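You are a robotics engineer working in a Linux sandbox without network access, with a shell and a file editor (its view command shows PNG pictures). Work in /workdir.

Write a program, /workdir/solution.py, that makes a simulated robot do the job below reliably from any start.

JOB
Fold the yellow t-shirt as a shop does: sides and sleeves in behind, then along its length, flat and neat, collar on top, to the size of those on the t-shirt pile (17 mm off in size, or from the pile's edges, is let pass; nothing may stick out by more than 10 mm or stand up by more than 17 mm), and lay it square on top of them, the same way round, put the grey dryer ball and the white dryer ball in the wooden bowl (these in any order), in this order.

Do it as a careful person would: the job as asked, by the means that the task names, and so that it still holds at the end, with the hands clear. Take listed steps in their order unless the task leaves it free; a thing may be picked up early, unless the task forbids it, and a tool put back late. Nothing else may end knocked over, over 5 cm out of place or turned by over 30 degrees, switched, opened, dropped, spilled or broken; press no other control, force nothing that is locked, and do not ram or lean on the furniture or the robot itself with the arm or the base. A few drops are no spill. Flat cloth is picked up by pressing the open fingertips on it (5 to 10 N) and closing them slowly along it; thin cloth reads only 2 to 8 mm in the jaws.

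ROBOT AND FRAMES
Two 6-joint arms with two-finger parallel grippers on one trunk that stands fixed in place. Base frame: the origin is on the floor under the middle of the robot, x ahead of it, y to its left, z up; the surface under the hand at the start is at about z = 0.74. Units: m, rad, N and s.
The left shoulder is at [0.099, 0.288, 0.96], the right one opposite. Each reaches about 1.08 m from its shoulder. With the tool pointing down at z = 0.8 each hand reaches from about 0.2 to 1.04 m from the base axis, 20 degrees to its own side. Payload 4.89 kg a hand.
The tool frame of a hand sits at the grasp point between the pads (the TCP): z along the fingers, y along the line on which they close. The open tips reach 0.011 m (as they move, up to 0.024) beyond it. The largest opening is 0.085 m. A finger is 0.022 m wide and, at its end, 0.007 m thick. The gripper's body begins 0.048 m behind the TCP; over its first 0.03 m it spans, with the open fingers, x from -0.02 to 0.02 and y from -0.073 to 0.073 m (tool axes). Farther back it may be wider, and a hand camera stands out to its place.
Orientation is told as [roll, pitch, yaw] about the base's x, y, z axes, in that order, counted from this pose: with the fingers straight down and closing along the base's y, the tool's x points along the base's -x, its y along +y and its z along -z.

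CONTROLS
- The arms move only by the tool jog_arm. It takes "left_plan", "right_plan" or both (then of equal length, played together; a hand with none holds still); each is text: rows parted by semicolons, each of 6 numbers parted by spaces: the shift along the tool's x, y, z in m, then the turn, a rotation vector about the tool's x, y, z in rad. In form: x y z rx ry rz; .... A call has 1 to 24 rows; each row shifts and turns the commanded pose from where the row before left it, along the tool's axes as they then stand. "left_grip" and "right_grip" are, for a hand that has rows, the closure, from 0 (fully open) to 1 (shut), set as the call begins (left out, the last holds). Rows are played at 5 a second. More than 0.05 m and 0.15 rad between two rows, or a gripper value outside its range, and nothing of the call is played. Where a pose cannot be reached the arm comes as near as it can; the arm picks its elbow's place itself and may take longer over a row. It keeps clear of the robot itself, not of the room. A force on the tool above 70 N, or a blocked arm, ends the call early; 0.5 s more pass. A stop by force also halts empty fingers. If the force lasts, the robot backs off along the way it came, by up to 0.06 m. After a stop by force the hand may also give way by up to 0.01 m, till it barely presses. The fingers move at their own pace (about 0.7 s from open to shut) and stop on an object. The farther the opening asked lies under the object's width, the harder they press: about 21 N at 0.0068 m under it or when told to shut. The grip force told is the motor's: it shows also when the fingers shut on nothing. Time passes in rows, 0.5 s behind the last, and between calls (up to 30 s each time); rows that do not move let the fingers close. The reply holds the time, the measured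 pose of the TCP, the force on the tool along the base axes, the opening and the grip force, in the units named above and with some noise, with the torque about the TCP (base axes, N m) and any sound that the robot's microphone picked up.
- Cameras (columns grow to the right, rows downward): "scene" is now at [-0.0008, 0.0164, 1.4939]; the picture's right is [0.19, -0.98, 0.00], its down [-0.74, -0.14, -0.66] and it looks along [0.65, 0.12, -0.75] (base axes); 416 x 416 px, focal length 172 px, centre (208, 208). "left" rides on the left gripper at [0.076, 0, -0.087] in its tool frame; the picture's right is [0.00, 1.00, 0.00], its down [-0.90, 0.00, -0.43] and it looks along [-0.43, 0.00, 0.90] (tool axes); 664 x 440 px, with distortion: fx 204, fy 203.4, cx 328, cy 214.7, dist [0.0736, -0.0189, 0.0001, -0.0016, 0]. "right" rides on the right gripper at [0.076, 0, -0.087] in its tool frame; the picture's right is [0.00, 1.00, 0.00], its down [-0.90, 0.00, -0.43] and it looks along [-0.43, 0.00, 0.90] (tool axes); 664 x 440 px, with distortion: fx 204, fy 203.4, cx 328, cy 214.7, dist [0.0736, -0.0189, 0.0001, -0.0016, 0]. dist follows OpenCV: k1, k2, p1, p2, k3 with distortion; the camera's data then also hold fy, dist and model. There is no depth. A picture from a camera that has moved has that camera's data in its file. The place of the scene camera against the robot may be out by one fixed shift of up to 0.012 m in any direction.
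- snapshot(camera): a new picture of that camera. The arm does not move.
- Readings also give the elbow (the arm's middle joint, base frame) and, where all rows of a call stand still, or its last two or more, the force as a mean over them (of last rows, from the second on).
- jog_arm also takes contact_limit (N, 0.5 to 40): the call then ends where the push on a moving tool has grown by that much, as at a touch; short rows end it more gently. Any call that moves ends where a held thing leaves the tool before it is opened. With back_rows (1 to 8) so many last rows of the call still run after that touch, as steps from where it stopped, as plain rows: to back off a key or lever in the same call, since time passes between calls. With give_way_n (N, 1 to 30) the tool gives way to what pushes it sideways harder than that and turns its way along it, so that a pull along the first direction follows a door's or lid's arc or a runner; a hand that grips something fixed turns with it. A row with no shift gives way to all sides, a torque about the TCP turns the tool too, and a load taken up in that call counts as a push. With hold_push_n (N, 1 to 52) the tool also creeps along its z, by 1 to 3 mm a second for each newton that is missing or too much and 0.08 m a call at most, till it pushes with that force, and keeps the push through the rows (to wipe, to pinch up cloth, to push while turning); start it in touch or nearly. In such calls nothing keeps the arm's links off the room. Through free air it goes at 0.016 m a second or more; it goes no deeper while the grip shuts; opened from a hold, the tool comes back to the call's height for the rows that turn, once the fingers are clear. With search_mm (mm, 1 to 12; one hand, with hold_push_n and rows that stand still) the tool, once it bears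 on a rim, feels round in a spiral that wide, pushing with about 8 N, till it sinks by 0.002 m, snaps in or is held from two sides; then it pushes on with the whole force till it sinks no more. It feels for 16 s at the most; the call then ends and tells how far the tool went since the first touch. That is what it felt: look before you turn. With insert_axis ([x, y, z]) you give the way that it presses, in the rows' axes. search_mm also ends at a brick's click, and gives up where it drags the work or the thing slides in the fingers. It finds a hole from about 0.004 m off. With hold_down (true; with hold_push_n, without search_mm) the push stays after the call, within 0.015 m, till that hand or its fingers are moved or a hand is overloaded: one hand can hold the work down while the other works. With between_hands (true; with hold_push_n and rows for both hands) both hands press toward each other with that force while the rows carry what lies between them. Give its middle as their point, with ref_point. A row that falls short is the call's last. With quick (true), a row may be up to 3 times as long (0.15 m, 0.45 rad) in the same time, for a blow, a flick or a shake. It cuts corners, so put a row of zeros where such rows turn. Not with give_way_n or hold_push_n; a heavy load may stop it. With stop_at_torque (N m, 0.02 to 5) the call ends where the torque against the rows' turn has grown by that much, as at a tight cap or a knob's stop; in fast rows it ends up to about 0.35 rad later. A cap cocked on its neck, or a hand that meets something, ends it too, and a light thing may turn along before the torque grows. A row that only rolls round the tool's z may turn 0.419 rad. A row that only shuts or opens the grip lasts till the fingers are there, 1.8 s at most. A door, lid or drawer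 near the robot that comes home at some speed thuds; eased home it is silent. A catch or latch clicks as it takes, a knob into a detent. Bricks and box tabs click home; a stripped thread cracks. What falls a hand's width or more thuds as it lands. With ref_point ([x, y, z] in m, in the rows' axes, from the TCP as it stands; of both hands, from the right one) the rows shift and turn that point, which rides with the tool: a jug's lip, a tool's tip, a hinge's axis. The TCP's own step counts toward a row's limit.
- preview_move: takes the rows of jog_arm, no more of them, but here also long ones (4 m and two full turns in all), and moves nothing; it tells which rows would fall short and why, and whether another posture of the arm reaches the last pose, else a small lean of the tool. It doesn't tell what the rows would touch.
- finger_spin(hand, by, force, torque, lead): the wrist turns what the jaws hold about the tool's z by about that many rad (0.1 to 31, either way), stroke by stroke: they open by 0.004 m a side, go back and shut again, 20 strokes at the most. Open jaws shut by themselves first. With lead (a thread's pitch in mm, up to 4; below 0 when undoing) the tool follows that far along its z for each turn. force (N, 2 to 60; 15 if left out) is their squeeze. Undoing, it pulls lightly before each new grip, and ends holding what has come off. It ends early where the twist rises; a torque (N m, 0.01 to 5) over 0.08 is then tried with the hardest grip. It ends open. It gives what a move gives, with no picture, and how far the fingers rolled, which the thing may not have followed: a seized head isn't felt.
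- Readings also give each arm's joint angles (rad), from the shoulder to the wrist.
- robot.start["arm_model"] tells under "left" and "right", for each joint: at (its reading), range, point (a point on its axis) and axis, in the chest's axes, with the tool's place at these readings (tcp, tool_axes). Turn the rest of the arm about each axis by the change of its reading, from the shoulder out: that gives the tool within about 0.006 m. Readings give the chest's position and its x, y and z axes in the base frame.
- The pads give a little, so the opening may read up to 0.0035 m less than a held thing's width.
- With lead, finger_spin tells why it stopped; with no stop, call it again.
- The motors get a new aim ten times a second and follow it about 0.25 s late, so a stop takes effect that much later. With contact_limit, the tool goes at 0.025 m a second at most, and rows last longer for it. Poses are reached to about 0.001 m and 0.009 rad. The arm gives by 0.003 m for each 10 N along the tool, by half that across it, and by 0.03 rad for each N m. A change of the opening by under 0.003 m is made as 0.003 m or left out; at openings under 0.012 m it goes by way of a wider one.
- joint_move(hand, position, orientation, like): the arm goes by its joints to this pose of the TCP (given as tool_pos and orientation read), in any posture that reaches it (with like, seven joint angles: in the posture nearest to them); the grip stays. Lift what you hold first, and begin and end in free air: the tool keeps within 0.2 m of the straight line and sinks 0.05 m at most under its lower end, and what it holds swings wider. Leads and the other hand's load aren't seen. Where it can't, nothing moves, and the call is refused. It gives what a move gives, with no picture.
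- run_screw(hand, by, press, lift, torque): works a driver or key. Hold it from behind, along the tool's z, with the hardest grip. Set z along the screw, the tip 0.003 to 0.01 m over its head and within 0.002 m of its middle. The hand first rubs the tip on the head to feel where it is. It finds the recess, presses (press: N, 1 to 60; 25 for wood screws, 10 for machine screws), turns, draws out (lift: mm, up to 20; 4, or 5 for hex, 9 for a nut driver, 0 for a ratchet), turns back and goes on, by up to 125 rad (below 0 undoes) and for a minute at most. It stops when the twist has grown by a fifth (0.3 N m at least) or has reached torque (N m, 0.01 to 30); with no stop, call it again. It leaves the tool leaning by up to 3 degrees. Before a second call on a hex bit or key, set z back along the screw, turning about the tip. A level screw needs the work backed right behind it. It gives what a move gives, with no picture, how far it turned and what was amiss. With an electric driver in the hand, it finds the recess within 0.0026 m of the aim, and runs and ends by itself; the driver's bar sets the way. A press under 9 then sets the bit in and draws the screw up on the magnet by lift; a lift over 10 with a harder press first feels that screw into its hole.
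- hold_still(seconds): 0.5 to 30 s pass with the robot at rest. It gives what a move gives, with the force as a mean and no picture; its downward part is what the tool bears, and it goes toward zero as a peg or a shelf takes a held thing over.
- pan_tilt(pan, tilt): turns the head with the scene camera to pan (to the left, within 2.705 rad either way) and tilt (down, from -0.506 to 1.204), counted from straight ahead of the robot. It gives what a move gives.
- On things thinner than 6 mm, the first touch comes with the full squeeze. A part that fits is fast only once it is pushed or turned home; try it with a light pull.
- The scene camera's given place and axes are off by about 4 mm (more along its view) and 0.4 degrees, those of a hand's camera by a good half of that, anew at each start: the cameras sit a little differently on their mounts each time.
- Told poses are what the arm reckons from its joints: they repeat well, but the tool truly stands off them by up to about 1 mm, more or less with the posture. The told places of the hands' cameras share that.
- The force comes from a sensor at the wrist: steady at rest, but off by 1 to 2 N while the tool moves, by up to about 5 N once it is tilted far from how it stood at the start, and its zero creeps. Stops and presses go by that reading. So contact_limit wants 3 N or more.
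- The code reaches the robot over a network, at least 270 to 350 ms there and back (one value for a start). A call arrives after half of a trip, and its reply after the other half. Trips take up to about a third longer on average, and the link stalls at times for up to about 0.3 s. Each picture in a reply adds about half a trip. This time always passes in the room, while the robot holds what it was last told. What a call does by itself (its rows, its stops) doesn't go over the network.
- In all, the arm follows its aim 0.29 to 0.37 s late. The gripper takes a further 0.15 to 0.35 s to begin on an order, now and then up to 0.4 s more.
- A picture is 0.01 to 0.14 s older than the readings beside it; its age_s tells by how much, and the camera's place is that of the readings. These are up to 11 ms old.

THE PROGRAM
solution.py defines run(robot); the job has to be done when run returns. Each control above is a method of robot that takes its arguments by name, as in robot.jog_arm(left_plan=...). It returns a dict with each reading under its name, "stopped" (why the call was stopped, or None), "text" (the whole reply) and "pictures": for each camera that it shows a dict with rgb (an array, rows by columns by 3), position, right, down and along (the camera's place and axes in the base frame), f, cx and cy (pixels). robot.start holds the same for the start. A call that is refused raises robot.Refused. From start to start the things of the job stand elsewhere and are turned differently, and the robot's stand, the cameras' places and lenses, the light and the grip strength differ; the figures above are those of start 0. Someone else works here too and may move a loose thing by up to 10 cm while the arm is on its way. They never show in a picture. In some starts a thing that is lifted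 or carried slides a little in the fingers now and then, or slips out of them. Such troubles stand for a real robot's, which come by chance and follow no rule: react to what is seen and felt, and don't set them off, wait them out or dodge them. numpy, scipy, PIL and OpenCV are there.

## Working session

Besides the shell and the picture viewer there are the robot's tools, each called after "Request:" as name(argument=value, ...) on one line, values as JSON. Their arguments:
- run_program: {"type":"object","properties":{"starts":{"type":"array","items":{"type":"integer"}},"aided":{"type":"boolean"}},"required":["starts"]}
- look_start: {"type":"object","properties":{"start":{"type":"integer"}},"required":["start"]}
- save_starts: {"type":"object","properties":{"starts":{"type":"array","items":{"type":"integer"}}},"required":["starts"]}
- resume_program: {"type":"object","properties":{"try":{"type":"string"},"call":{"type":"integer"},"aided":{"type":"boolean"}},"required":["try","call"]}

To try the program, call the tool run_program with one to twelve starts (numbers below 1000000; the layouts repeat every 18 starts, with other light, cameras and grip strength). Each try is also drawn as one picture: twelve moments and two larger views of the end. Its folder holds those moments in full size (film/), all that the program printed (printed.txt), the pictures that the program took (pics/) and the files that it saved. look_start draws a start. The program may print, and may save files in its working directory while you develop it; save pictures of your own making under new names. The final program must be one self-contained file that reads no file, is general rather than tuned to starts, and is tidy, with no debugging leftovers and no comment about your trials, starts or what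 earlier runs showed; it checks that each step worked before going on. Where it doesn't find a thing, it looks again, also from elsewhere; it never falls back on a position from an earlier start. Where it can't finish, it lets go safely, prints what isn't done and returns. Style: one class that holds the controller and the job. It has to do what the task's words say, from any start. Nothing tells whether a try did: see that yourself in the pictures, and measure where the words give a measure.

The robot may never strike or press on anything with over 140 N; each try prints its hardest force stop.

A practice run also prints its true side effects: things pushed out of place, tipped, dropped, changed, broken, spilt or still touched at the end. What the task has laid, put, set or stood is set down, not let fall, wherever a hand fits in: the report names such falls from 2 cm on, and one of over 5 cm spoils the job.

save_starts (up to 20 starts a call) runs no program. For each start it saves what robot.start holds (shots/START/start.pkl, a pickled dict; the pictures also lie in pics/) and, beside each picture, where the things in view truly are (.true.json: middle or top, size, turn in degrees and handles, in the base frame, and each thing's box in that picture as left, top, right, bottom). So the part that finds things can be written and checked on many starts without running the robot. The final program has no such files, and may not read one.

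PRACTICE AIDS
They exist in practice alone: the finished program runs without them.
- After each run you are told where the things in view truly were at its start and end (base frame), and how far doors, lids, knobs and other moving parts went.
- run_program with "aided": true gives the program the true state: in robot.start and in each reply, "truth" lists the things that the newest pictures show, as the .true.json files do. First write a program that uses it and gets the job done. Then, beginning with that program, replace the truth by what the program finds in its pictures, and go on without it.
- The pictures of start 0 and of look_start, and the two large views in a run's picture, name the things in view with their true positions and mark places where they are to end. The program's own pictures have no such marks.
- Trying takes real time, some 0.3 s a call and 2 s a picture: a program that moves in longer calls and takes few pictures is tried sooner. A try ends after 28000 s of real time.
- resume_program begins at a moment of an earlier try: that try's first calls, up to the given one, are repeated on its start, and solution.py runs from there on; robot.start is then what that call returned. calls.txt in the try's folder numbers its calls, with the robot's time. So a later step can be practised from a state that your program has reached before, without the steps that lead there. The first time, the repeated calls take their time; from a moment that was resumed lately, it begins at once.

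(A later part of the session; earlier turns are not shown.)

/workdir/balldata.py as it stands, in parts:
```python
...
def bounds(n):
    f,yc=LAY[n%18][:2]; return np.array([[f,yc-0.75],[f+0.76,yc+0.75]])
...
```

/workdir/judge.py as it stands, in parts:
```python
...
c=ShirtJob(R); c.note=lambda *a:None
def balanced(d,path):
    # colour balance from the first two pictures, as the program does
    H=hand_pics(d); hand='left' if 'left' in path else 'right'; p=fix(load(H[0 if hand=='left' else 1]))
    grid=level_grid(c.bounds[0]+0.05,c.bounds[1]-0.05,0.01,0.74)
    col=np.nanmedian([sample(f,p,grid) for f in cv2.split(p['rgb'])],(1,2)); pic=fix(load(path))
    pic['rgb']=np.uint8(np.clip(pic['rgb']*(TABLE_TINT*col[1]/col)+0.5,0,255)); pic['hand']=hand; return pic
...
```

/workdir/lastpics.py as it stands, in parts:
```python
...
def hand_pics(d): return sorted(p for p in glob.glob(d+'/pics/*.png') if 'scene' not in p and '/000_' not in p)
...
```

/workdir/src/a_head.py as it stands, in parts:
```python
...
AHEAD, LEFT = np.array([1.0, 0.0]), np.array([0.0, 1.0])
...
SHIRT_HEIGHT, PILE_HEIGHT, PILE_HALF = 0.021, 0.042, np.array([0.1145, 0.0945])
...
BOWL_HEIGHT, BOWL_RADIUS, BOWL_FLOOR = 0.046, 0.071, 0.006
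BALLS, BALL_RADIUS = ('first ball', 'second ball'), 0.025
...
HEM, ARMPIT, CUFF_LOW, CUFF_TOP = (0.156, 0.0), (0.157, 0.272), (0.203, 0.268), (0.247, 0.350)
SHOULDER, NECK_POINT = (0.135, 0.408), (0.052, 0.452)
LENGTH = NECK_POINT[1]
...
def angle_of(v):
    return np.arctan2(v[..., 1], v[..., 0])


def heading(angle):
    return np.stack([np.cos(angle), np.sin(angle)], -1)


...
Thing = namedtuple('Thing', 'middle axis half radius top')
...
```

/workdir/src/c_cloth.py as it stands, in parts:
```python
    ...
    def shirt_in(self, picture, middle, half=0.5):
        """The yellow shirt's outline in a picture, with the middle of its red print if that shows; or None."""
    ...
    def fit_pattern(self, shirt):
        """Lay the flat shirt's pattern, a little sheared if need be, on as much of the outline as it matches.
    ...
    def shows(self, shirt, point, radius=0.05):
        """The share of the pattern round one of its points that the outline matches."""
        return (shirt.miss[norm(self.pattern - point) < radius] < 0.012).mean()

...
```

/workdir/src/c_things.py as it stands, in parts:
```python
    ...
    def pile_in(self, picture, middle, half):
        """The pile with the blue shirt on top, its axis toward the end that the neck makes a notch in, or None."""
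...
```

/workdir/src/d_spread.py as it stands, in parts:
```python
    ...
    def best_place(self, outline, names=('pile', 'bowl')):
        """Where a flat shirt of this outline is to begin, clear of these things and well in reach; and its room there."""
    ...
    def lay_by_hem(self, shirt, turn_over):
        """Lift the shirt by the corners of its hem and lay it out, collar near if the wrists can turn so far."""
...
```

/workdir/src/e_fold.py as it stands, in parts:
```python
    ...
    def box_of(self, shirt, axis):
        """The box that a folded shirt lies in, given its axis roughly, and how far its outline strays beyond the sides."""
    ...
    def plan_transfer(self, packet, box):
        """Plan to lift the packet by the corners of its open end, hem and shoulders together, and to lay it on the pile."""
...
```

View /workdir/v/a.png

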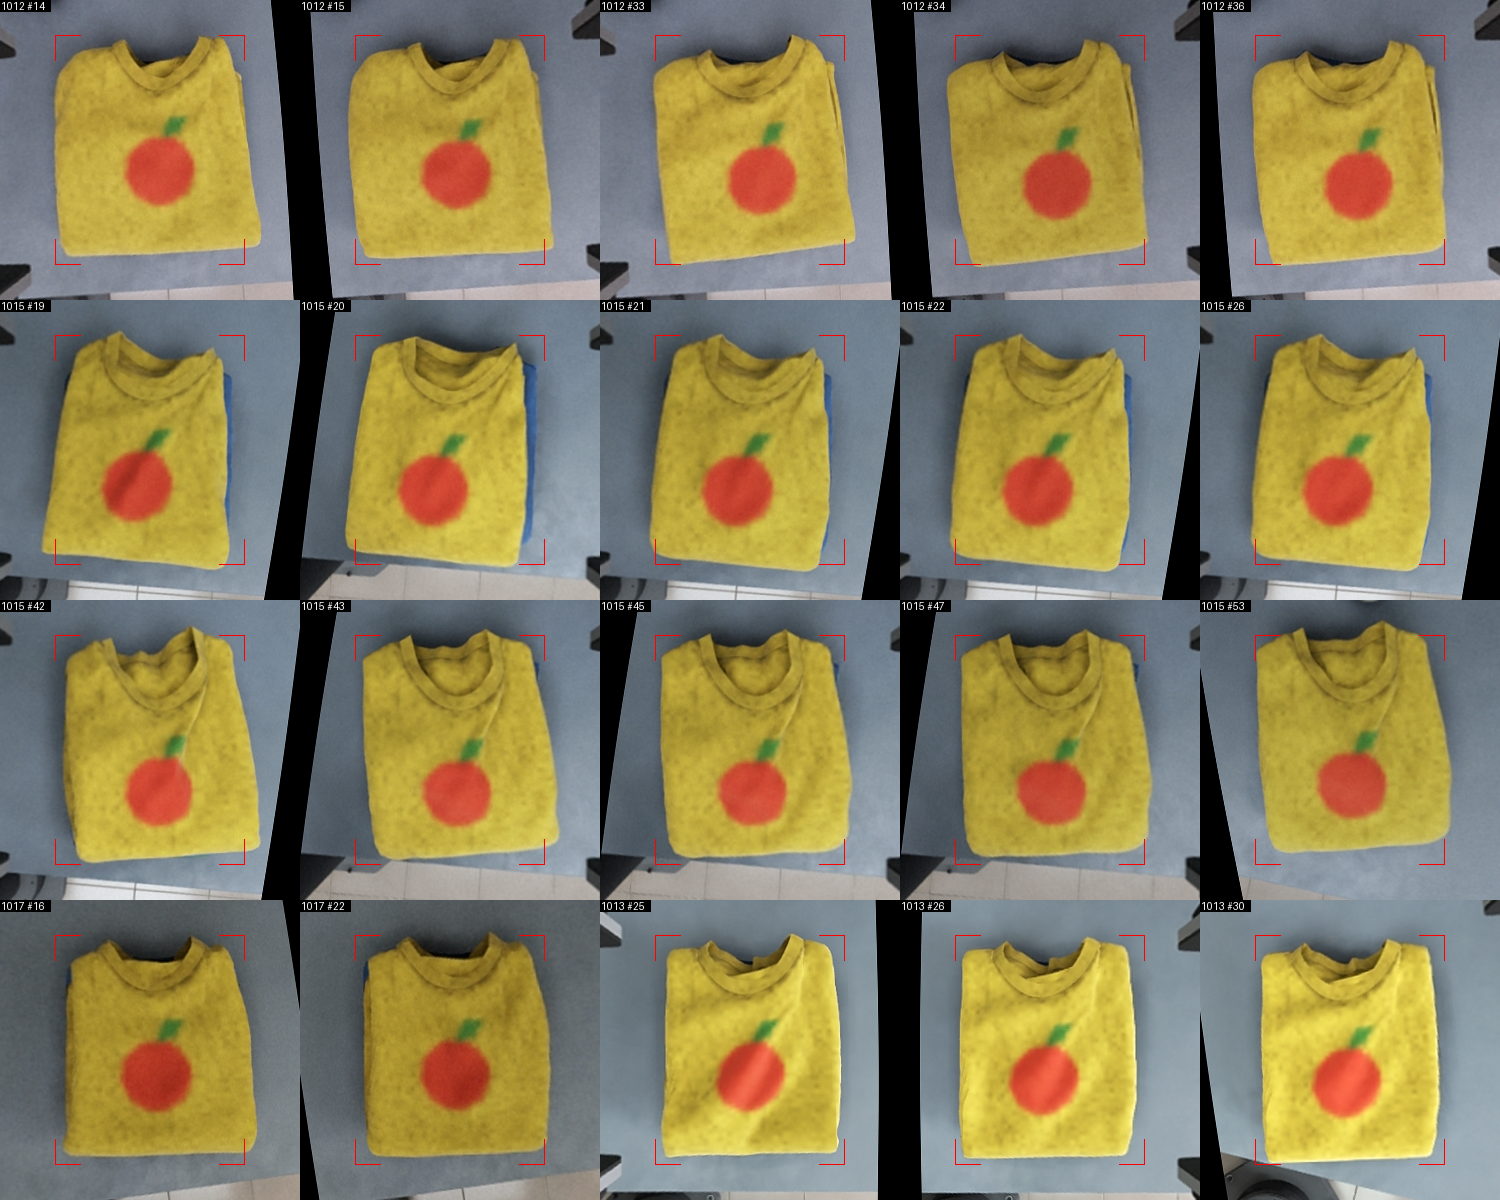

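```bash
cd /workdir; export OMP_NUM_THREADS=1 OPENBLAS_NUM_THREADS=1; python3 judge.py 031 "[(1014,22,None,(0.358,-0.368,-87)),(1016,18,None,(0.465,-0.299,-80)),(1017,53,None,(0.62,-0.427,-99)),(1018,15,None,(0.563,-0.463,-92)),(1019,17,None,(0.576,-0.378,-90)),(1020,16,None,(0.456,-0.371,-90)),(1022,15,None,(0.623,-0.435,-94)),(1023,20,None,(0.457,-0.317,-89))]" 5; sed -n 1,45p src/a_head.py; cat src/b_control.py
```

```text
1014 22 pile [ 0.358 -0.368] 3.0 far,left,near,right [ 0.  0. -2.  7.] size [-2.  7.] own [-4.  1.] turn 2.8 stray 2 misfit -3
1016 18 pile [ 0.465 -0.299] 10.0 far,left,near,right [-5. -5.  1. -1.] size [-4. -6.] own [ -5. -13.] turn 1.1 stray 2 misfit -3
1017 53 pile [ 0.62  -0.427] -9.0 far,left,near,right [-1. -2. -3. -4.] size [-4. -5.] own [-5. -9.] turn 0.3 stray 2 misfit -8
1018 15 pile [ 0.563 -0.463] -2.0 far,left,near,right [-0.  4. -5.  3.] size [-5.  7.] own [-7.  1.] turn -1.0 stray 3 misfit 3
1019 17 pile [ 0.576 -0.378] 0.0 far,left,near,right [-1.  3. -2. -4.] size [-3. -0.] own [-4. -5.] turn -0.6 stray 2 misfit -2
1020 16 pile [ 0.456 -0.371] 0.0 far,left,near,right [ 2. -1. -6.  6.] size [-4.  5.] own [-4. -3.] turn 4.3 stray 2 misfit -0
1022 15 pile [ 0.623 -0.435] -4.0 far,left,near,right [-3. -2. -1. -7.] size [ -3. -10.] own [ -5. -14.] turn 0.9 stray 2 misfit -4
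1023 20 pile [ 0.457 -0.317] 1.0 far,left,near,right [-3. -0.  7. -1.] size [ 3. -1.] own [ 2. -8.] turn 2.3 stray 2 misfit -3
"""Fold the yellow t-shirt, lay it on the pile, and put the two dryer balls in the bowl."""
import contextlib
import itertools
from collections import namedtuple
from types import SimpleNamespace

import cv2
import numpy as np
from scipy.spatial import cKDTree
from scipy.spatial.transform import Rotation

HANDS = ('left', 'right')
UP = np.array([0.0, 0.0, 1.0])
AHEAD, LEFT = np.array([1.0, 0.0]), np.array([0.0, 1.0])
TOOL_DOWN = np.diag([-1.0, 1.0, -1.0])
TIP = 0.024             # the shut fingertips lie this far beyond the TCP
JAW = 0.085             # largest opening
GATHER = 0.04           # opening with which cloth is pinched up
ONE_LAYER, TWO_LAYERS = 0.0012, 0.0018      # the least that shut jaws read with so much cloth pinched up
CELL = 0.0015           # pixel size of the top views
TABLE_DEPTH, TABLE_TINT = 0.76, np.array([0.92, 1.0, 1.06])
SHIRT_HEIGHT, PILE_HEIGHT, PILE_HALF = 0.021, 0.042, np.array([0.1145, 0.0945])
PACKET = np.array([0.223, 0.184])       # length and width of a folded shirt
STRIP_WIDTH = 0.171     # between the lines over which the sides are folded
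PRINT_TO_NECK = 0.165   # from the middle of the shirt's print to its neck points
PRINT_TO_HEM = 0.278    # and to its hem, less what a fold takes up
SLACKS = (0.0, 0.002, 0.004, 0.01)       # by which the checks of the shirt ease, for each go
BOWL_HEIGHT, BOWL_RADIUS, BOWL_FLOOR = 0.046, 0.071, 0.006
BALLS, BALL_RADIUS = ('first ball', 'second ball'), 0.025
BALL_GRIP, BALL_LOOSE = 0.04, 0.06      # openings that hold a ball and that let it go
BALL_DEPTH = 0.007      # a held ball's middle lies this far beyond the TCP
RAISE = np.array([0, 0, 0.11, 0, 0, 0])     # from a pose at a ball to the one over it

# One half of the flat shirt's outline, as (across from the middle, up from the hem).
HEM, ARMPIT, CUFF_LOW, CUFF_TOP = (0.156, 0.0), (0.157, 0.272), (0.203, 0.268), (0.247, 0.350)
SHOULDER, NECK_POINT = (0.135, 0.408), (0.052, 0.452)
LENGTH = NECK_POINT[1]
HALF_PATTERN = np.array([HEM, ARMPIT, CUFF_LOW, CUFF_TOP, SHOULDER, (0.066, 0.438), NECK_POINT, (0.028, 0.436)])


def dot(a, b):
    return (a * b).sum(-1)


def norm(v):


class ShirtJob:
    """Drives both arms and their cameras, and does the job with them."""

    def __init__(self, robot):
        self.robot, self.reply = robot, robot.start
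        self.table = 0.74
        self.bounds = np.array([[0.2, -0.9], [0.95, 0.3]])      # of the table; cautious till it is seen
        self.things, self.homes, self.work_zones = {}, {}, []
        self.spread_place = self.fold_place = None
        self.failures, self.slack = 0, 0.0
        self.arms = {hand: self.read_arm(hand) for hand in HANDS}
        self.opening, self.balance = dict.fromkeys(HANDS, JAW), dict.fromkeys(HANDS, np.ones(3))
        self.aim, self.frame = dict.fromkeys(HANDS, np.zeros(6)), {}
        self.take_measured_poses()
        self.pattern, self.pattern_normals = resampled(np.vstack([HALF_PATTERN, HALF_PATTERN[::-1] * [-1, 1]]), 0.003)
        grid = np.stack(np.meshgrid(np.arange(-120, 121), np.arange(-45, 196), indexing='ij'), -1) * 0.004
        self.nearest_in_pattern = cKDTree(self.pattern).query(grid)[1]

    # ---- Model of the arms ----

    def read_arm(self, hand):
        """Link lengths of an arm, and the place and axes of its camera in the tool frame."""
        start = self.robot.start
        model, picture = start['arm_model'][hand], start['pictures'][hand]
        point, axis = np.add(model['point'], start['chest position']), np.array(model['axis'])
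        tcp, axes = self.measured_frame(hand)
        return SimpleNamespace(
            base=point[0], offset=(point[6] - point[0]) @ axis[1], link=abs((point[6] - point[5]) @ axis[5]),
            upper=norm(np.cross(point[3] - point[1], axis[1])), fore=norm(np.cross(point[4] - point[3], axis[1])),
            tool=abs((np.add(model['tcp'], start['chest position']) - point[5]) @ axis[6]),
            camera=(picture['position'] - tcp) @ axes,
            camera_axes=np.array([picture[name] for name in ('right', 'down', 'along')]) @ axes)

    @staticmethod
    def fingertip(opening):
        """An outer corner of a fingertip, in the tool frame."""
        return [0.011, opening / 2 + 0.007, np.interp(opening, [0.025, 0.042, 0.059, JAW], [TIP, 0.022, 0.019, 0.0107])]

    def finger_drop(self, axes, opening):
        """How far the fingertips' lowest corner lies below the TCP."""
        return np.abs(axes[..., 2, :]) @ self.fingertip(opening)

    def frames(self, poses, opening):
        """TCP positions and tool axes of poses."""
        poses = np.atleast_2d(poses)
        lean = Rotation.from_rotvec(np.c_[left_of(poses[:, 4:]), np.zeros(len(poses))])
        axes = (lean * Rotation.from_rotvec(poses[:, 3:4] * UP)).as_matrix() @ TOOL_DOWN
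        return np.c_[poses[:, :2] - TIP * axes[:, :2, 2], poses[:, 2] + self.finger_drop(axes, opening)], axes

    def measured_frame(self, hand):
        axes = Rotation.from_euler('xyz', self.reply[hand + '_orientation']).as_matrix() @ TOOL_DOWN
        return np.array(self.reply[hand + '_tool_pos'], float), axes

    def take_measured_poses(self):
        """Go on from where the hands are, rather than from where they were sent."""
        for hand in HANDS:
            tcp, axes = self.frame[hand] = self.measured_frame(hand)
            lean = -unit(axes[:2, 2]) * np.arccos(min(-axes[2, 2], 1.0))
            yaw = angle_of(Rotation.from_rotvec([*left_of(-lean), 0]).apply(-axes[:, 0]))
            yaw = self.aim[hand][3] + wrapped(yaw - self.aim[hand][3])
            self.aim[hand] = np.r_[tcp[:2] + TIP * axes[:2, 2], tcp[2] - self.finger_drop(axes, self.opening[hand]),
                                   yaw, lean]

    def posture(self, hand, poses, opening):
        """For each pose: the least margin to the arm's limits and the room, and the arm's capsules."""
        arm, poses = self.arms[hand], np.atleast_2d(poses)
        tcp, axes = self.frames(poses, opening)
        x, y, z = axes.transpose(2, 0, 1)
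        wrist = tcp - arm.tool * z
        out = (wrist - arm.base)[:, :2]
        swing = angle_of(out) - np.arcsin(arm.offset / np.maximum(norm(out), abs(arm.offset) + 1e-6))
        along = np.c_[heading(swing), np.zeros(len(poses))]
        beside = np.cross(UP, along)
        link = unit(np.cross(z, beside))
        knee = wrist - arm.link * link
        fore_end = knee - arm.offset * beside
        far, high = dot(fore_end - arm.base, along), fore_end[:, 2] - arm.base[2]
        span = np.hypot(far, high)
        lift = np.arctan2(high, far) + np.arccos(
            np.clip((arm.upper ** 2 + span ** 2 - arm.fore ** 2) / (2 * arm.upper * span), -1, 1))
        elbow = arm.base + arm.upper * (np.cos(lift)[:, None] * along + np.sin(lift)[:, None] * UP)
        roll = np.arctan2(dot(np.cross(link, x), z), -dot(link, x))
        inner, base = arm.offset * beside, np.broadcast_to(arm.base, tcp.shape)
        capsules = (
            np.stack([wrist - 0.02 * z, tcp - 0.05 * z, tcp - 0.065 * z - 0.05 * y, tcp - 0.095 * z, knee,
                      fore_end - 0.15 * inner, elbow, elbow, base + inner, base - 0.15 * UP], 1),
            np.stack([tcp - 0.11 * z, tcp + 0.01 * z, tcp - 0.065 * z + 0.05 * y, tcp + 0.08 * x - 0.095 * z, wrist,
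                      knee, fore_end, elbow + 1.2 * inner, elbow + inner, base], 1),
            np.array([0.048, 0.025, 0.025, 0.03, 0.048, 0.048, 0.05, 0.09, 0.09, 0.10]))
        own_hand, shoulder = ([capsules[0][:, part], capsules[1][:, part], capsules[2][part]]
                              for part in (slice(5), slice(8, 10)))
        stand = norm(np.maximum(own_hand[1][..., ::2] - [0.17, 0.80], 0)) - own_hand[2]
        walls = self.bounds[1] + [-0.01, 0.3] - np.maximum(capsules[0], capsules[1])[..., :2] - capsules[2][:, None]
        margins = [arm.upper + arm.fore - span - 0.012, capsule_gap(own_hand, shoulder) - 0.012, stand.min(1) - 0.015,
                   0.1 * (2.85 - np.abs(roll)), 2.0 - np.abs(poses[:, 3] - swing - roll),
                   0.1 * (0.9 - np.abs(dot(z, beside))), 1.6 - norm(poses[:, 4:]), walls.min((1, 2)),
                   self.room_margin(tcp, axes, opening, np.stack([wrist, knee, fore_end], 1))]
        return np.min(margins, 0), capsules

    def room_margin(self, tcp, axes, opening, joints):
        """How far a hand and its wrist joints stay off the table and the things on it."""
        quarter = np.array([self.fingertip(opening), [0.011, opening / 2 + 0.018, -0.015],
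                            [0.02, 0.052 + opening / 4, -0.048], [0.03, 0.072, -0.078], [0.04, 0.04, -0.12]])
        hull = np.vstack([(quarter[:, None] * [[1, 1, 1], [1, -1, 1], [-1, 1, 1], [-1, -1, 1]]).reshape(-1, 3),
                          [[0.1, 0.025, -0.07], [0.1, -0.025, -0.07]]])
        points = np.concatenate([tcp[:, None] + hull @ axes.transpose(0, 2, 1), joints], 1)
        above = np.r_[np.full(8, -0.012), np.full(14, 0.005), np.full(3, 0.06)]
        aside = np.r_[np.zeros(22), np.full(3, 0.06)]
        margin = points[..., 2] - self.table - above
        for thing in self.things.values():
            beside = distance_to(thing, points[..., :2]) - aside
            margin = np.minimum(margin, np.maximum(beside, points[..., 2] - thing.top - above))
        return margin.min(1)

    # ---- Planning ----

    def settle(self, wanted, before, opening, leant=None, leans=None):
        """The least further leans that make the wanted poses possible for both arms at once."""
        options = []
        for hand in HANDS:
            extra = np.zeros((1, 2)) if hand not in wanted else leans[hand] if leans else LEANS
            poses = wanted.get(hand, before[hand]) + np.c_[np.zeros((len(extra), 4)), extra]
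            margin, capsules = self.posture(hand, poses, opening)
            cost = dot(extra, extra) + (0.5 * norm(extra - leant[hand]) ** 2 if leant and hand in wanted else 0)
            options.append((poses, np.where((margin > 0.004) | (hand not in wanted), cost, np.inf), capsules))
        (left, left_cost, left_parts), (right, right_cost, right_parts) = options
        total = left_cost[:, None] + right_cost
        order = np.argsort(total, axis=None)[:min(np.isfinite(total).sum(), 2500)]
        for batch in np.split(order, [1, 40, 300, 1000]):
            i, j = np.unravel_index(batch, total.shape)
            apart = capsule_gap((left_parts[0][i], left_parts[1][i], left_parts[2]),
                                (right_parts[0][j], right_parts[1][j], right_parts[2])) > 0.02
            if apart.any():
                i, j = i[apart][0], j[apart][0]
                return {'left': left[i], 'right': right[j]}, total[i, j]
        return None, np.inf

    def plan(self, legs, start):
        """Rows of poses for each leg, and a cost for the leaning they need; (None, inf) if impossible."""
        now, wanted, leant = dict(start), dict(start), dict.fromkeys(HANDS, np.zeros(2))
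        planned, cost = [], 0.0
        for leg in legs:
            change = {hand: goal - wanted[hand] for hand, goal in leg.goals.items()}
            parts = int(max(norm(c[:3]) + 0.15 * norm(c[3:]) for c in change.values()) / 0.12) + 1
            keys = [now]
            for part in range(1, parts + 1):
                on_way = {hand: wanted[hand] + change[hand] * part / parts for hand in change}
                if leg.exact and part == parts:
                    key = {**now, **on_way}
                else:
                    key, extra = self.settle(on_way, now, leg.opening, leant)
                    if key is None:
                        return None, np.inf
                    cost += extra / parts
                leant.update({hand: (key[hand] - on_way[hand])[4:] for hand in change})
                keys.append(key)
            wanted.update(leg.goals)
            now = keys[-1]
            rows = self.rows_through(keys, leg)
            if not self.is_clear(rows, leg, keys[0]):
                return None, np.inf
            planned.append((rows, leg.opening))
        return planned, cost

    @staticmethod
    def rows_through(keys, leg):
        """Evenly timed poses along a line of key poses, for the hands that the leg moves."""
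        lines = {hand: np.array([key[hand] for key in keys]) for hand in leg.goals}
        turn_per_row = np.clip(3 * leg.step, 0.13, 0.38)
        steps = [np.diff(line, axis=0) for line in lines.values()]
        times = np.max([np.maximum(norm(s[:, :3]) / leg.step, norm(s[:, 3:]) / turn_per_row) for s in steps], 0)
        times = np.r_[0, np.cumsum(times + 1e-6)]
        count = int(np.ceil(times[-1]))
        at = np.r_[np.arange(1, count + 1) / count, np.ones(leg.rest)] * times[-1]
        return {hand: np.stack([np.interp(at, times, column) for column in line.T], 1) for hand, line in lines.items()}

    def is_clear(self, rows, leg, start):
        """Whether rows keep within the limits, or at least get no worse than the pose they begin at."""
        count = len(next(iter(rows.values())))
        capsules = []
        for hand in HANDS:
            poses = np.vstack([start[hand], rows.get(hand, np.tile(start[hand], (count, 1)))])
            margin, parts = self.posture(hand, np.vstack([poses, (poses[1:] + poses[:-1]) / 2]), leg.opening)
            if margin[1:count + 1].min() < min(-0.006, margin[0] - 0.002):
                return False
            capsules.append(parts)
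        gaps = capsule_gap(*capsules)
        return gaps[1:].min() >= min(0.008, gaps[0] - 0.002)

    def parked(self, hand, places):
        """A wanted pose on the hand's own side of some places, out of the other's way and view."""
        side, places = np.sign(self.arms[hand].base[1]), np.atleast_2d(places)
        y = side * np.clip((side * places[:, 1]).max() + 0.5, 0.15, min(0.65, (side * self.bounds[:, 1]).max() - 0.1))
        return np.array([np.clip(places[:, 0].min(), 0.45, 0.6), y, self.table + 0.25, 0, 0, 0])

    def route(self, goals, opening):
        """A plan that takes the hands through free air to these poses, or None."""
        def raised(poses):
            return {hand: np.r_[pose[:2], max(pose[2], self.table + 0.2), pose[3:]] for hand, pose in poses.items()}

        def legs(*stops):
            return [Leg(stop, 0.12, opening, 0, all(stop[hand] is goals.get(hand) for hand in stop)) for stop in stops]

        home = {hand: np.r_[0.5, self.arms[hand].base[1], self.table + 0.3, 0, 0, 0] for hand in goals}
        together = [legs(goals), legs(raised({hand: self.aim[hand] for hand in goals}), raised(goals), goals)]
        in_turn = [legs(*[{hand: goals[hand]} for hand in order]) for order in itertools.permutations(goals)]
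        ways = (in_turn + together if self.failures else together + in_turn) + [legs(home, raised(goals), goals)]
        for order in itertools.permutations(goals):
            ways.append(legs(home, *[stop for hand in order for stop in (raised({hand: goals[hand]}), {hand: goals[hand]})]))
        return next(filter(None, (self.plan(way, self.aim)[0] for way in ways)), None)

    # ---- Moving ----

    def play(self, planned, **options):
        """Play planned legs, as few calls as the rows and openings allow. Raises Halted at a stop."""
        for opening, group in itertools.groupby(planned, key=lambda leg: leg[1]):
            group = [rows for rows, _ in group]
            lines = {hand: [self.aim[hand]] for hand in HANDS if any(hand in rows for rows in group)}
            for rows in group:
                count = len(next(iter(rows.values())))
                for hand, line in lines.items():
                    line.extend(rows.get(hand, [line[-1]] * count))
            total = len(next(iter(lines.values()))) - 1
            for chunk in np.array_split(np.arange(1, total + 1), -(-total // 24)):
                self.jog({hand: np.array(line)[chunk] for hand, line in lines.items()}, opening, options)

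    def jog(self, rows, opening, options):
        """Send one call's rows of poses, as steps in the tools' own axes."""
        arguments = dict(options)
        for hand, poses in rows.items():
            tcp, axes = self.frames(poses, opening)
            tcp, axes = np.vstack([self.frame[hand][0], tcp]), np.concatenate([self.frame[hand][1][None], axes])
            back = axes[:-1].transpose(0, 2, 1)
            shifts = (back @ np.diff(tcp, axis=0)[..., None])[..., 0]
            turns = Rotation.from_matrix(back @ axes[1:]).as_rotvec()
            arguments[hand + '_plan'] = '; '.join(' '.join('%.5f' % v for v in row) for row in np.c_[shifts, turns])
            if norm(shifts).max() > 0.0495 or norm(turns).max() > 0.149:
                arguments['quick'] = True
            if opening != self.opening[hand]:
                arguments[hand + '_grip'] = self.closure(opening)
            self.aim[hand], self.frame[hand], self.opening[hand] = poses[-1], (tcp[-1], axes[-1]), opening
        self.reply = self.robot.jog_arm(**arguments)
        if self.reply['stopped'] or 'short by' in self.reply['text']:
            self.take_measured_poses()
            raise Halted(self.reply['stopped'] or 'a pose was out of reach')

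    def travel(self, goals, opening):
        """Take hands through free air to poses and let them come to rest. False if there is no way."""
        way = goals and self.route(goals, opening)
        if way:
            self.play(way + [({hand: pose[None] for hand, pose in goals.items()}, opening)])
        return bool(way)

    def reach(self, hand, pose, opening):
        """Take one hand to a pose, with the other hand parked out of its way. False if there is no way."""
        other = HANDS[hand == 'left']
        goals = self.settle({other: self.parked(other, pose[:2])}, {**self.aim, hand: pose}, opening)[0]
        return self.travel(goals, opening)

    @staticmethod
    def closure(opening):
        return float(np.clip(1 - opening / JAW, 0, 1))

    def shift(self, hands, by, step, opening, rest=0, **options):
        """Move hands straight by a shift (one for all, or one for each hand), as they are turned."""
        goals = {hand: self.aim[hand] + np.r_[by[hand] if isinstance(by, dict) else by, 0, 0, 0] for hand in hands}
        self.play([(self.rows_through([self.aim, goals], Leg(goals, step, opening, rest)), opening)], **options)

    def push_up(self, hand):
        return self.reply[hand + '_wrist_force'][2]

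    # ---- Looking ----

    def turned_poses(self, yaws, opening):
        """Poses at the origin for these yaws and all moderate leans, with their TCPs and tool axes."""
        poses = np.array([np.r_[0, 0, 0, yaw, lean] for yaw in yaws for lean in LEANS[:61]])
        return poses, *self.frames(poses, opening)

    def view_poses(self, hand, region, opening):
        """Poses from which a hand's camera sees all points of a region clear of its fingers, with their costs."""
        arm = self.arms[hand]
        middle = np.r_[(region.min(0) + region.max(0)) / 2, self.table]
        turns, tcp, axes = self.turned_poses(np.arange(-8, 9) * np.pi / 8, opening)
        camera_axes = arm.camera_axes @ axes.transpose(0, 2, 1)
        sight = unit(camera_axes[:, 2] - 0.33 * camera_axes[:, 1])
        fingers, found = 0.13 if opening == JAW else -0.03, []
        for distance in np.arange(0.24, 0.8, 0.04):
            camera = middle - distance * sight
            seen = (np.c_[region, np.full(len(region), self.table)] - camera[:, None]) @ camera_axes.transpose(0, 2, 1)
            across, down = seen[..., 0] / seen[..., 2], seen[..., 1] / seen[..., 2]
            good = (np.abs(across) < 1.2) & (down > -0.96) & (down < fingers) & (seen[..., 2] > 0)
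            poses = np.c_[camera - axes @ arm.camera - tcp, turns[:, 3:]]
            cost = distance + 0.8 * norm(sight[:, :2]) ** 2 + 0.03 * np.abs(poses[:, 3] - self.aim[hand][3])
            found.append(np.c_[poses, cost][good.all(1) & (poses[:, 2] > self.table + 0.13)])
        found = np.vstack(found)
        found = found[np.argsort(found[:, 6])[:2500]]
        return found[self.posture(hand, found[:, :6], opening)[0] > 0.01] if len(found) else found

    def look(self, region, hands=HANDS, opening=JAW):
        """Take a picture of a region of the table, with the other hand out of the way."""
        region = cv2.convexHull(np.float32(region))[:, 0].astype(float)
        on_left = region[:, 1].mean() > self.bounds[:, 1].mean() + 0.2
        options = [(option[6] + 0.3 * ((hand == 'left') != on_left), hand, option[:6])
                   for hand in hands for option in self.view_poses(hand, region, opening)[:60:4]]
        for _, hand, pose in sorted(options, key=lambda option: option[0]):
            if self.reach(hand, pose, opening):
                return self.picture(hand)
        raise Halted('no camera can be brought over the place')

    def picture(self, hand):
        """A new picture from a hand's camera, with its colours balanced."""
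        picture = self.robot.snapshot(camera=hand)['pictures'][hand]
        return dict(picture, hand=hand, rgb=np.uint8(np.clip(picture['rgb'] * self.balance[hand] + 0.5, 0, 255)))
```

```bash
cd /workdir; cat mock.py; cat src/y_base.py src/y_exp.py
```

```text
import sys, pickle, json, glob, time, numpy as np, cv2
exec(open('solution.py').read()); exec(open('src/x_layouts.py').read())
from ortho import load
from lib import rays
from lastpics import hand_pics
LAY={v[0]:(np.array(k)/1000,)+v[1:] for k,v in LAYOUTS.items()}
FIX={5:(0.667,-0.133,11),13:(0.605,-0.811,2)}
Y=(215,200,70)
class Mock:
    class Refused(Exception): pass
    def __init__(s,n):
        s.start=pickle.load(open(f'shots/{n%18}/start.pkl','rb')); s.t=0
        s.C,s.front,s.yc,bowl,pile,balls=LAY[n%18]; pile=FIX.get(n%18,pile)
        s.bowl=np.array(bowl); s.pile=np.array(pile[:2]); s.pa=heading(np.radians(pile[2])); s.balls=[np.r_[b,0.765] for b in balls]
        s.pose={h:(np.array(s.start[h+'_tool_pos']),Rotation.from_euler('xyz',s.start[h+'_orientation']).as_matrix()@TOOL_DOWN) for h in HANDS}
        s.w=dict.fromkeys(HANDS,0.085); s.poly=None; s.held={}; s.z=0.745; s.rays={}
    def jog_arm(s,**k):
        n=0; stopped=None
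        for h in HANDS:
            if h+'_plan' in k:
                rows=np.array([[float(v) for v in r.split()] for r in k[h+'_plan'].split(';')]); assert n in (0,len(rows)) and len(rows)<=24; n=len(rows)
                f=3 if k.get('quick') else 1
                assert norm(rows[:,:3]).max()<=0.05*f and norm(rows[:,3:]).max()<=0.15*f,(norm(rows[:,:3]).max(),norm(rows[:,3:]).max())
                p,R=s.pose[h]
                if h+'_grip' in k:
                    s.w[h]=max(0.004,0.085*(1-k[h+'_grip'])); s.held.pop(h,None)
                    for i,b in enumerate(s.balls):
                        if norm(b-p)<0.025 and s.w[h]<0.05: s.held[h]=i; s.w[h]=0.048
                for r in rows: p=p+R@r[:3]; R=R@Rotation.from_rotvec(r[3:]).as_matrix()
                s.pose[h]=p,R
                if h in s.held: s.balls[s.held[h]]=p+0.007*R[:,2]
        s.t+=0.2*n+0.9; out=dict(stopped=stopped,text='',time_s=round(s.t,1))
        for h in HANDS:
            p,R=s.pose[h]; low=p[2]-np.abs(R[2])@ShirtJob.fingertip(s.w[h])
            out.update({h+'_tool_pos':p.tolist(),h+'_orientation':Rotation.from_matrix(R@TOOL_DOWN).as_euler('xyz').tolist(),h+'_wrist_force':[0,0,round(max(0,(0.7425-low)/0.0003),1)],h+'_grip_width':round(s.w[h],4)})
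        return out
    def snapshot(s,camera):
        pic=dict(s.start['pictures'][camera]); R0=Rotation.from_euler('xyz',s.start[camera+'_orientation']).as_matrix()@TOOL_DOWN; p,R=s.pose[camera]
        if camera not in s.rays:
            v,u=np.mgrid[:440,:664]; s.rays[camera]=unit(rays({**pic,**{a:np.array(pic[a]) for a in ('right','down','along')}},np.c_[u.ravel(),v.ravel()]))
        o=pic['position']=p+R@R0.T@(np.array(pic['position'])-s.start[camera+'_tool_pos'])
        for a in ('right','down','along'): pic[a]=R@R0.T@np.array(pic[a])
        d=s.rays[camera]@(R@R0.T).T
        at=lambda z:(o+d*((z-o[2])/np.minimum(d[:,2:],-1e-3)))[:,:2]
        im=np.zeros((440*664,3),np.uint8); im[:]=(150,130,110); q=at(0.74)
        im[(q[:,0]>s.front)&(q[:,0]<s.front+0.76)&(np.abs(q[:,1]-s.yc)<0.75)]=(120,135,150)
        q=(at(0.776)-s.pile)@np.array([s.pa,left_of(s.pa)]).T
        im[(np.abs(q[:,1])<0.0945)&(q[:,0]>-0.1145)&(q[:,0]<0.1145-0.01*(np.abs(q[:,1])<0.04))]=(60,80,160)
        im[norm(at(0.782)-s.bowl)<0.071]=(170,115,65)
        for i,b in enumerate(s.balls): im[norm(np.cross(d,b-o))<0.025]=((140,138,140),(215,212,212))[i]
        im=im.reshape(440,664,3)
        for poly,col in s.poly:
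            cv2.fillPoly(im,[np.int32(project(pic,np.c_[poly,np.full(len(poly),s.z)])*8)],col,cv2.LINE_AA,3)
        pic['rgb']=im; s.t+=0.6; s.last=camera
        return dict(pictures={camera:pic})
class M(Exp):
    def real(s,k,run='010',start=55):
        pic=load(hand_pics(f'runs/{run}_start{start}')[k]); th,s.things=s.things,{}; e=s.shirt_in(pic,np.array([0.45,0.15])).edge; s.things=th; return e
    def put(s,e,red=None): s.robot.r.poly=[(e,Y)]+([(red+0.025*heading(np.arange(12)*np.pi/6),(220,60,60))] if red is not None else [])
    def drag_out(s,sh,*a):
        r=super().drag_out(sh,*a); e=s.real(1,start=30); e=e[e[:,1]<0.44]; e=e-e[e[:,1].argmax()]; s.put(e@[heading(0.12),left_of(heading(0.12))]+r[1][0]); return r
    def lay_by_ends(s,sh):
        r=super().lay_by_ends(sh); s.put(s.real(2)-[0.62,0.03]+s.spread_place+[0.31,0]); return r
    def lay_by_sleeves(s,sh,side):
        r=super().lay_by_sleeves(sh,side); s.put(s.real(3)-[0.62,0.03]+s.spread_place+[0.33,0]); return r
    def lay_by_hem(s,sh,t):
        r=super().lay_by_hem(sh,t); e=s.real(4); s.put(e-[0.735,0.06]+s.fold_place+[0.452,0]); return r
    def fold_side(s,sh,line_in,out,*a):
        r=super().fold_side(sh,line_in,out,*a); line=line_in(sh); P=s.robot.r.poly; e=P[0][0]; P[0]=(e-np.maximum((e-line[0])@out,0)[:,None]*out,Y); return r
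    def handle(s,h,*a):
        r=super().handle(h,*a); f=getattr(s,'after',None); s.after=None
        if f and r: f()
        return r
    def fold_across(s,strip,box):
        def f():
            way=-box.axis; e=s.robot.r.poly[0][0]-np.clip(box.middle[0]+box.half[0]-0.82,0.02,0.18)*way; mid=((e@way).max()+(e@way).min())/2; e=e+np.maximum(mid-e@way,0)[:,None]*way; s.put(e,(e.max(0)+e.min(0))/2-0.045*way)
        s.after=f; return super().fold_across(strip,box)
    def follow(s,st,*a,**k):
        r=super().follow(st,*a,**k); s.notes.append('F' if r is not None else 'NOFOLLOW'); return r
    def nudge(s,sh):
        r=super().nudge(sh); p=s.things['pile']; s.k=getattr(s,'k',0)+1; o=p.middle+np.array([[0,-0.008],[-0.008,0],[0,0],[0,0],[0,0],[0,0],[0,0],[0,0],[0,0],[0,0],[0,0]][s.k-1])@axes_of(p.axis); s.put(box_corners(p._replace(middle=o,half=PACKET/2)),o-0.045*p.axis); return r
    def stroke(s,name,goal):
        super().stroke(name,goal); m=s.robot.r; s.notes.append('<%s %.2f>'%(name,goal.middle[1]))
        if name=='bowl': m.bowl=goal.middle
        else:
            if m.z>0.76: m.poly=[(p+goal.middle-m.pile,c) for p,c in m.poly]
            m.pile=goal.middle; m.pa=heading(angle_of(goal.axis)+0.11*(m.z<0.76))
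    def lay_on_pile(s,*a):
        super().lay_on_pile(*a); p=s.things['pile']; s.put(box_corners(p._replace(half=PACKET/2))+0.008*left_of(p.axis),p.middle-0.045*p.axis+0.008*left_of(p.axis)); s.robot.r.z=0.797
    def best_handling(s,*a):
        t=time.process_time(); h=super().best_handling(*a)
        s.notes.append('%s%.2f/%.1fs'%(''.join(x[0] for x in h.holding),h.cost,time.process_time()-t) if h else 'FAIL/%.1fs'%(time.process_time()-t)); return h
    def height_over_pile(s,*a): return 0.036,super().height_over_pile(*a)[1]
def one(n):
    out=open(f'v/mock{n}.txt','w'); m=Mock(n); c=M(Spy(m,out)); c.out=out; c.notes=[]; c.t0=time.time(); t=time.process_time()
    e=c.real(0); c.put(e-e.mean(0)+m.C); err=''
    try:
        with contextlib.redirect_stdout(out): c.V=VARIANTS[STARTS[0]]; c.do_job()
    except Exception:
        import traceback; err=traceback.format_exc()[-200:].replace("\n"," ")
    return ' '.join(map(str,(n,c.spread_place.round(2),c.fold_place.round(2),'t %.0f cpu %.0f pics %d'%(m.t,time.process_time()-t,c.robot.n),*c.notes,'balls',np.round([norm(b[:2]-m.bowl) for b in m.balls],3),err)))
if __name__=='__main__':
    from multiprocessing import Pool
    for r in Pool(2).imap(one,eval(sys.argv[-1])): print(r,flush=True)

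import os, re, time
class Spy:
    def __init__(s, robot, out): s.r = robot; s.out = out; s.start = robot.start; s.Refused = robot.Refused; s.n = 0
    def __getattr__(s, k): return getattr(s.r, k)
    def snapshot(s, camera):
        r = s.r.snapshot(camera=camera); s.last = camera
        print('  PIC#%d' % s.n, camera, file=s.out, flush=True); s.n += 1
        for t in r.get('truth', []):
            if t['name'] == 'yellow t-shirt': print('       shirt top', t['top_z'], 'own', t['own_corners'], 'neck', t['neck'], 'corners', t['corners'], file=s.out, flush=True)
            if 'folded blue' in t['name']: print('      ', t['name'], t['centre'], t['yaw'], file=s.out, flush=True)
            if 'ball' in t['name'] or 'wooden' in t['name']: print('      ', t['name'], t['centre'], file=s.out, flush=True)
        return r
class TimeUp(Exception): pass
class Dev(ShirtJob):
    cap = 1e9
    def note(self, *a): print(*a, file=self.out, flush=True)
    def jog(self, rows, opening, options):
        if self.reply['time_s'] > self.cap: raise TimeUp()
        try: super().jog(rows, opening, options)
        finally:
            L = self.reply
            self.note('[%.0f] t %s n%d o%.3f' % (time.time()-self.t0, L['time_s'], len(next(iter(rows.values()))), opening), (L['stopped'] or '')[:90],
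                   *[f"|{h[0]} {np.round(self.aim[h], 3).tolist()} F{L[h+'_wrist_force'][2]} w{L[h+'_grip_width']}" for h in rows], *[l[:200] for l in L['text'].split('\n') if 'short by' in l])
    def pair(self):
        h = self.robot.last; right = self.frame[h][1][:, 1]
        for d in (0.09, -0.09):
            goal = {h: self.aim[h] + np.r_[d*right, 0, 0, 0]}
            way = self.plan([Leg(goal, 0.1, JAW, 1, True)], self.aim)[0]
            if way:
                self.play(way); self.note('PAIR'); return self.robot.snapshot(camera=h)
    def survey(self, *a):
        r = super().survey(*a); self.note('SURVEY', self.bounds.round(3).tolist(), {k: t.middle.round(3).tolist() for k, t in self.things.items()}); return r
def run(robot):
    out = open('log.txt', 'w'); c = Exp(Spy(robot, out)); c.out = out; c.t0 = time.time()
    try: c.job(int(re.findall(r'\d+', os.getcwd())[-1]))
    except TimeUp: c.note('TIME UP')
    except Exception:
        import traceback; c.note(traceback.format_exc())

class Exp(Dev):
    cap = 640
    def demand(self, measure, limit, complaint):
        self.note('CHECK %.4f / %.4f %s' % (measure, limit + self.slack, complaint if measure > limit + self.slack else 'ok'))
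        super().demand(measure, limit, complaint)
    def best_handling(self, *a):
        h = super().best_handling(*a); self.note('plan', h and (list(h.holding), round(h.cost, 2))); return h
    def see_shirt(self, *a): self.last_shirt = super().see_shirt(*a); self.note('SEEN'); return self.last_shirt
    def height_over_pile(self, *a): r = super().height_over_pile(*a); self.note('PAIRED'); return r
    def nudge(self, shirt):
        pile = self.things['pile']; seen = (shirt.edge - pile.middle) @ axes_of(pile.axis).T; beyond = np.array([seen.max(0), -seen.min(0)]) - PACKET / 2
        self.note('beyond far,left / near,right', np.round(beyond, 4).tolist(), 'size', beyond.sum(0).round(4), 'pile', pile.middle.round(4), np.degrees(angle_of(pile.axis)).round(1))
        return super().nudge(shirt)
    def fold_across(self, *a):
        r = super().fold_across(*a)
        if self.V['redo'] and not self.slack: raise Halted('FORCED REDO')
        return r
    def job(self, start):
        self.V = VARIANTS.get(start, VARIANTS[STARTS[start % 12]]); self.note(self.V)
        self.do_job(); self.note('END', {h: b.round(3) for h, b in self.balance.items()})
STARTS = [115, 121, 133, 139, 113, 125, 143, 110, 109, 114, 119, 120]
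VARIANTS = {s: dict(redo=i >= 10) for i, s in enumerate(STARTS)}
```

```bash
cd /workdir; export OMP_NUM_THREADS=1 OPENBLAS_NUM_THREADS=1; cat > state.py <<'E'
import sys,pickle,time
from judge import *
def setup(s,pile,bowl,balls):
    c.bounds=bounds(s); c.failures=0
    c.things={'pile':Thing(np.array(pile[:2]),heading(np.radians(pile[2])),PILE_HALF,0,0.782),'bowl':Thing(np.array(bowl),AHEAD,np.zeros(2),BOWL_RADIUS+0.003,0.788)}
    for n,b in zip(BALLS,balls): c.things[n]=Thing(np.array(b),AHEAD,np.zeros(2),BALL_RADIUS+0.004,0.795)
    ca=c.pattern[::6,::-1]; c.spread_place,c.fold_place=c.best_place(ca)[0]+0.02*AHEAD,c.best_place([LENGTH,0]-ca)[0]
    c.aim={'left':np.r_[0.5,0.3,1.05,0,0,0],'right':np.r_[0.5,-0.3,1.05,0,0,0]}
def shirt_of(s,k,run='031'):
    d=f'runs/{run}_start{s}'; pic=balanced(d,hand_pics(d)[k]); return c.fit_pattern(c.shirt_in(pic,np.array([0.65,0.0])))
def facts(sh):
    hem,neck,sl=([c.shows(sh,(side*v,u),r) for side in (1,-1)] for v,u,r in ((*HEM,0.08),(*NECK_POINT,0.05),(0.2,0.31,0.09)))
    return 'score %.2f area %.3f hem %.2f neck %.2f sleeves %s print %d along %.0f'%(sh.score,sh.area,min(hem),min(neck),np.round(sl,2),sh.print is not None,np.degrees(angle_of(sh.along)))
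S1021=(1021,(0.594,-0.43,3),(0.85,0.18),[(0.812,-0.723),(0.808,-0.824)])
S1013=(1013,(0.675,-0.346,0),(0.896,0.532),[(0.928,-0.128),(0.901,-0.276)])
E
cat > dbg7.py <<'E'
from state import *
np.set_printoptions(suppress=True,precision=3,linewidth=170)
setup(*S1021); print(c.bounds,c.spread_place,c.fold_place)
d='runs/031_start1021'; H=hand_pics(d)
pk=c.shirt_in(balanced(d,H[14]),np.array([0.68,-0.08])); box=c.box_of(pk,AHEAD)[0]; c.things['pile']=c.pile_in(balanced(d,H[17]),np.array([0.6,-0.44]),0.3); print(box,c.things['pile'])
h=c.plan_transfer(pk,box); print(h.cost,h.holding)
for rows,o in h.carry: print(o,len(rows['left']),rows['left'][-1],rows['right'][-1])
for k in (10,11,28,29,30,31,32,33,35,54,55,56,57,58,59,62):
    sh=shirt_of(1021,k); print(k,facts(sh),[ (lambda h:h and round(h.cost,1))(c.lay_by_hem(sh,t)[0]) for t in (False,True)])
setup(*S1013); print(c.bounds,c.spread_place,c.fold_place)
for k in (12,13,14,15,16,17,19):
    sh=shirt_of(1013,k); print(k,facts(sh),[ (lambda h:h and round(h.cost,1))(c.lay_by_hem(sh,t)[0]) for t in (False,True)])
E
time python3 dbg7.py; sed -n '76,96p' runs/031_start1021/calls.txt | tr '\n' ';'
```

```text
[[ 0.45 -1.17]
 [ 1.21  0.33]] [ 0.48 -0.15] [ 0.46 -0.07]
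Thing(middle=array([ 0.693, -0.057]), axis=array([1.   , 0.009]), half=array([0.111, 0.089]), radius=0.0, top=0.74) Thing(middle=array([ 0.594, -0.432]), axis=array([0.997, 0.075]), half=array([0.115, 0.095]), radius=0.0, top=0.782)
0.26749494566359755 {'left': array([ 0.77 ,  0.011,  0.74 , -1.562,  0.078,  0.201]), 'right': array([ 0.774, -0.123,  0.74 , -1.562,  0.082, -0.199])}
0.0 2 [ 0.75   0.011  0.79  -1.562  0.078  0.201] [ 0.754 -0.123  0.79  -1.562  0.082 -0.199]
0.0 5 [ 0.65   0.01   0.94  -1.562  0.078  0.201] [ 0.654 -0.124  0.94  -1.562  0.082 -0.199]
0.0 6 [ 0.529 -0.183  0.997 -1.523  0.07   0.204] [ 0.537 -0.319  0.997 -1.523  0.09  -0.196]
0.0 8 [ 0.407 -0.375  0.997 -1.496  0.065  0.205] [ 0.42  -0.514  0.997 -1.496  0.095 -0.193]
0.0 9 [ 0.597 -0.361  0.827 -1.496 -0.234  0.183] [ 0.609 -0.5    0.827 -1.496 -0.204 -0.216]
0.0 3 [ 0.647 -0.357  0.794 -1.496 -0.234  0.183] [ 0.659 -0.496  0.794 -1.496 -0.204 -0.216]
0.04 3 [ 0.647 -0.357  0.794 -1.496 -0.234  0.183] [ 0.659 -0.496  0.794 -1.496 -0.204 -0.216]
0.04 4 [ 0.716 -0.352  0.798 -1.496 -0.359  0.399] [ 0.729 -0.491  0.798 -1.496 -0.204 -0.216]
0.04 3 [ 0.716 -0.352  0.894 -1.496 -0.359  0.399] [ 0.729 -0.491  0.894 -1.496 -0.204 -0.216]
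10 score 0.89 area 0.107 hem 1.00 neck 0.00 sleeves [0.81 0.21] print 0 along -8 [None, np.float64(-2.1)]
11 score 1.40 area 0.148 hem 1.00 neck 1.00 sleeves [0.73 1.  ] print 0 along 180 [np.float64(-2.1), None]
28 score 0.55 area 0.078 hem 0.00 neck 0.82 sleeves [0.53 0.19] print 1 along 148 [None, None]
29 score 0.98 area 0.135 hem 0.57 neck 1.00 sleeves [0.48 0.7 ] print 0 along 107 [None, None]
30 score 1.05 area 0.123 hem 1.00 neck 0.00 sleeves [0.97 0.8 ] print 0 along -0 [None, np.float64(-2.1)]
31 score 1.34 area 0.142 hem 1.00 neck 1.00 sleeves [0.79 1.  ] print 1 along 179 [np.float64(-2.1), None]
32 score 1.03 area 0.117 hem 1.00 neck 0.00 sleeves [0.8  0.79] print 0 along 1 [None, np.float64(-2.1)]
33 score 1.55 area 0.151 hem 1.00 neck 1.00 sleeves [1. 1.] print 1 along 179 [np.float64(-2.1), None]
35 score 1.44 area 0.150 hem 1.00 neck 1.00 sleeves [0.99 1.  ] print 1 along 180 [np.float64(-2.1), None]
54 score 0.36 area 0.058 hem 0.00 neck 0.00 sleeves [0.15 0.  ] print 0 along 99 [np.float64(2.1), np.float64(-1.4)]
55 score 0.41 area 0.083 hem 0.58 neck 0.00 sleeves [0. 0.] print 0 along 175 [np.float64(28.8), None]
56 score 0.51 area 0.090 hem 1.00 neck 0.00 sleeves [0.41 0.31] print 1 along 4 [None, np.float64(-2.1)]
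57 score 0.69 area 0.095 hem 0.23 neck 0.71 sleeves [1. 0.] print 1 along -86 [np.float64(-0.1), np.float64(-1.1)]
58 score 0.82 area 0.101 hem 0.00 neck 0.82 sleeves [1.   0.57] print 0 along -148 [None, None]
59 score 0.93 area 0.113 hem 1.00 neck 0.00 sleeves [0.48 0.65] print 0 along 1 [None, np.float64(-2.1)]
62 score 1.15 area 0.141 hem 1.00 neck 1.00 sleeves [0.31 0.54] print 0 along 178 [np.float64(-2.1), None]
[[ 0.48 -0.67]
 [ 1.24  0.83]] [0.51 0.01] [0.49 0.03]
12 score 1.01 area 0.130 hem 0.30 neck 0.86 sleeves [0.75 1.  ] print 1 along 113 [None, None]
13 score 0.94 area 0.112 hem 1.00 neck 0.00 sleeves [0.74 0.42] print 0 along -1 [np.float64(32.0), np.float64(30.4)]
14 score 1.37 area 0.144 hem 1.00 neck 1.00 sleeves [1.   0.62] print 1 along -178 [None, None]
15 score 1.19 area 0.137 hem 1.00 neck 1.00 sleeves [0.24 1.  ] print 0 along -90 [np.float64(30.4), np.float64(31.1)]
16 score 1.23 area 0.142 hem 1.00 neck 1.00 sleeves [0.45 0.57] print 0 along -90 [np.float64(30.6), np.float64(31.1)]
17 score 1.20 area 0.142 hem 1.00 neck 1.00 sleeves [0.41 0.46] print 0 along -90 [np.float64(30.6), np.float64(31.1)]
19 score 0.84 area 0.099 hem 1.00 neck 0.00 sleeves [0.75 0.09] print 0 along -6 [np.float64(32.0), np.float64(30.5)]
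76 185.7 s jog_arm;77 186.1 s snapshot;78 188.1 s jog_arm;79 188.5 s snapshot;80 190.9 s jog_arm;81 192.7 s jog_arm;82 196.4 s jog_arm;83 197.8 s jog_arm;84 199.6 s jog_arm;85 201.3 s jog_arm;86 201.7 s snapshot;87 204.8 s jog_arm;88 206.6 s jog_arm;89 208.2 s jog_arm;90 211.6 s jog_arm;91 216.8 s jog_arm;92 221.9 s jog_arm;93 224.9 s jog_arm;94 227.2 s jog_arm;95 227.6 s snapshot;96 230.1 s jog_arm;
real	0m44.758s
user	0m42.925s
sys	0m0.458s
```

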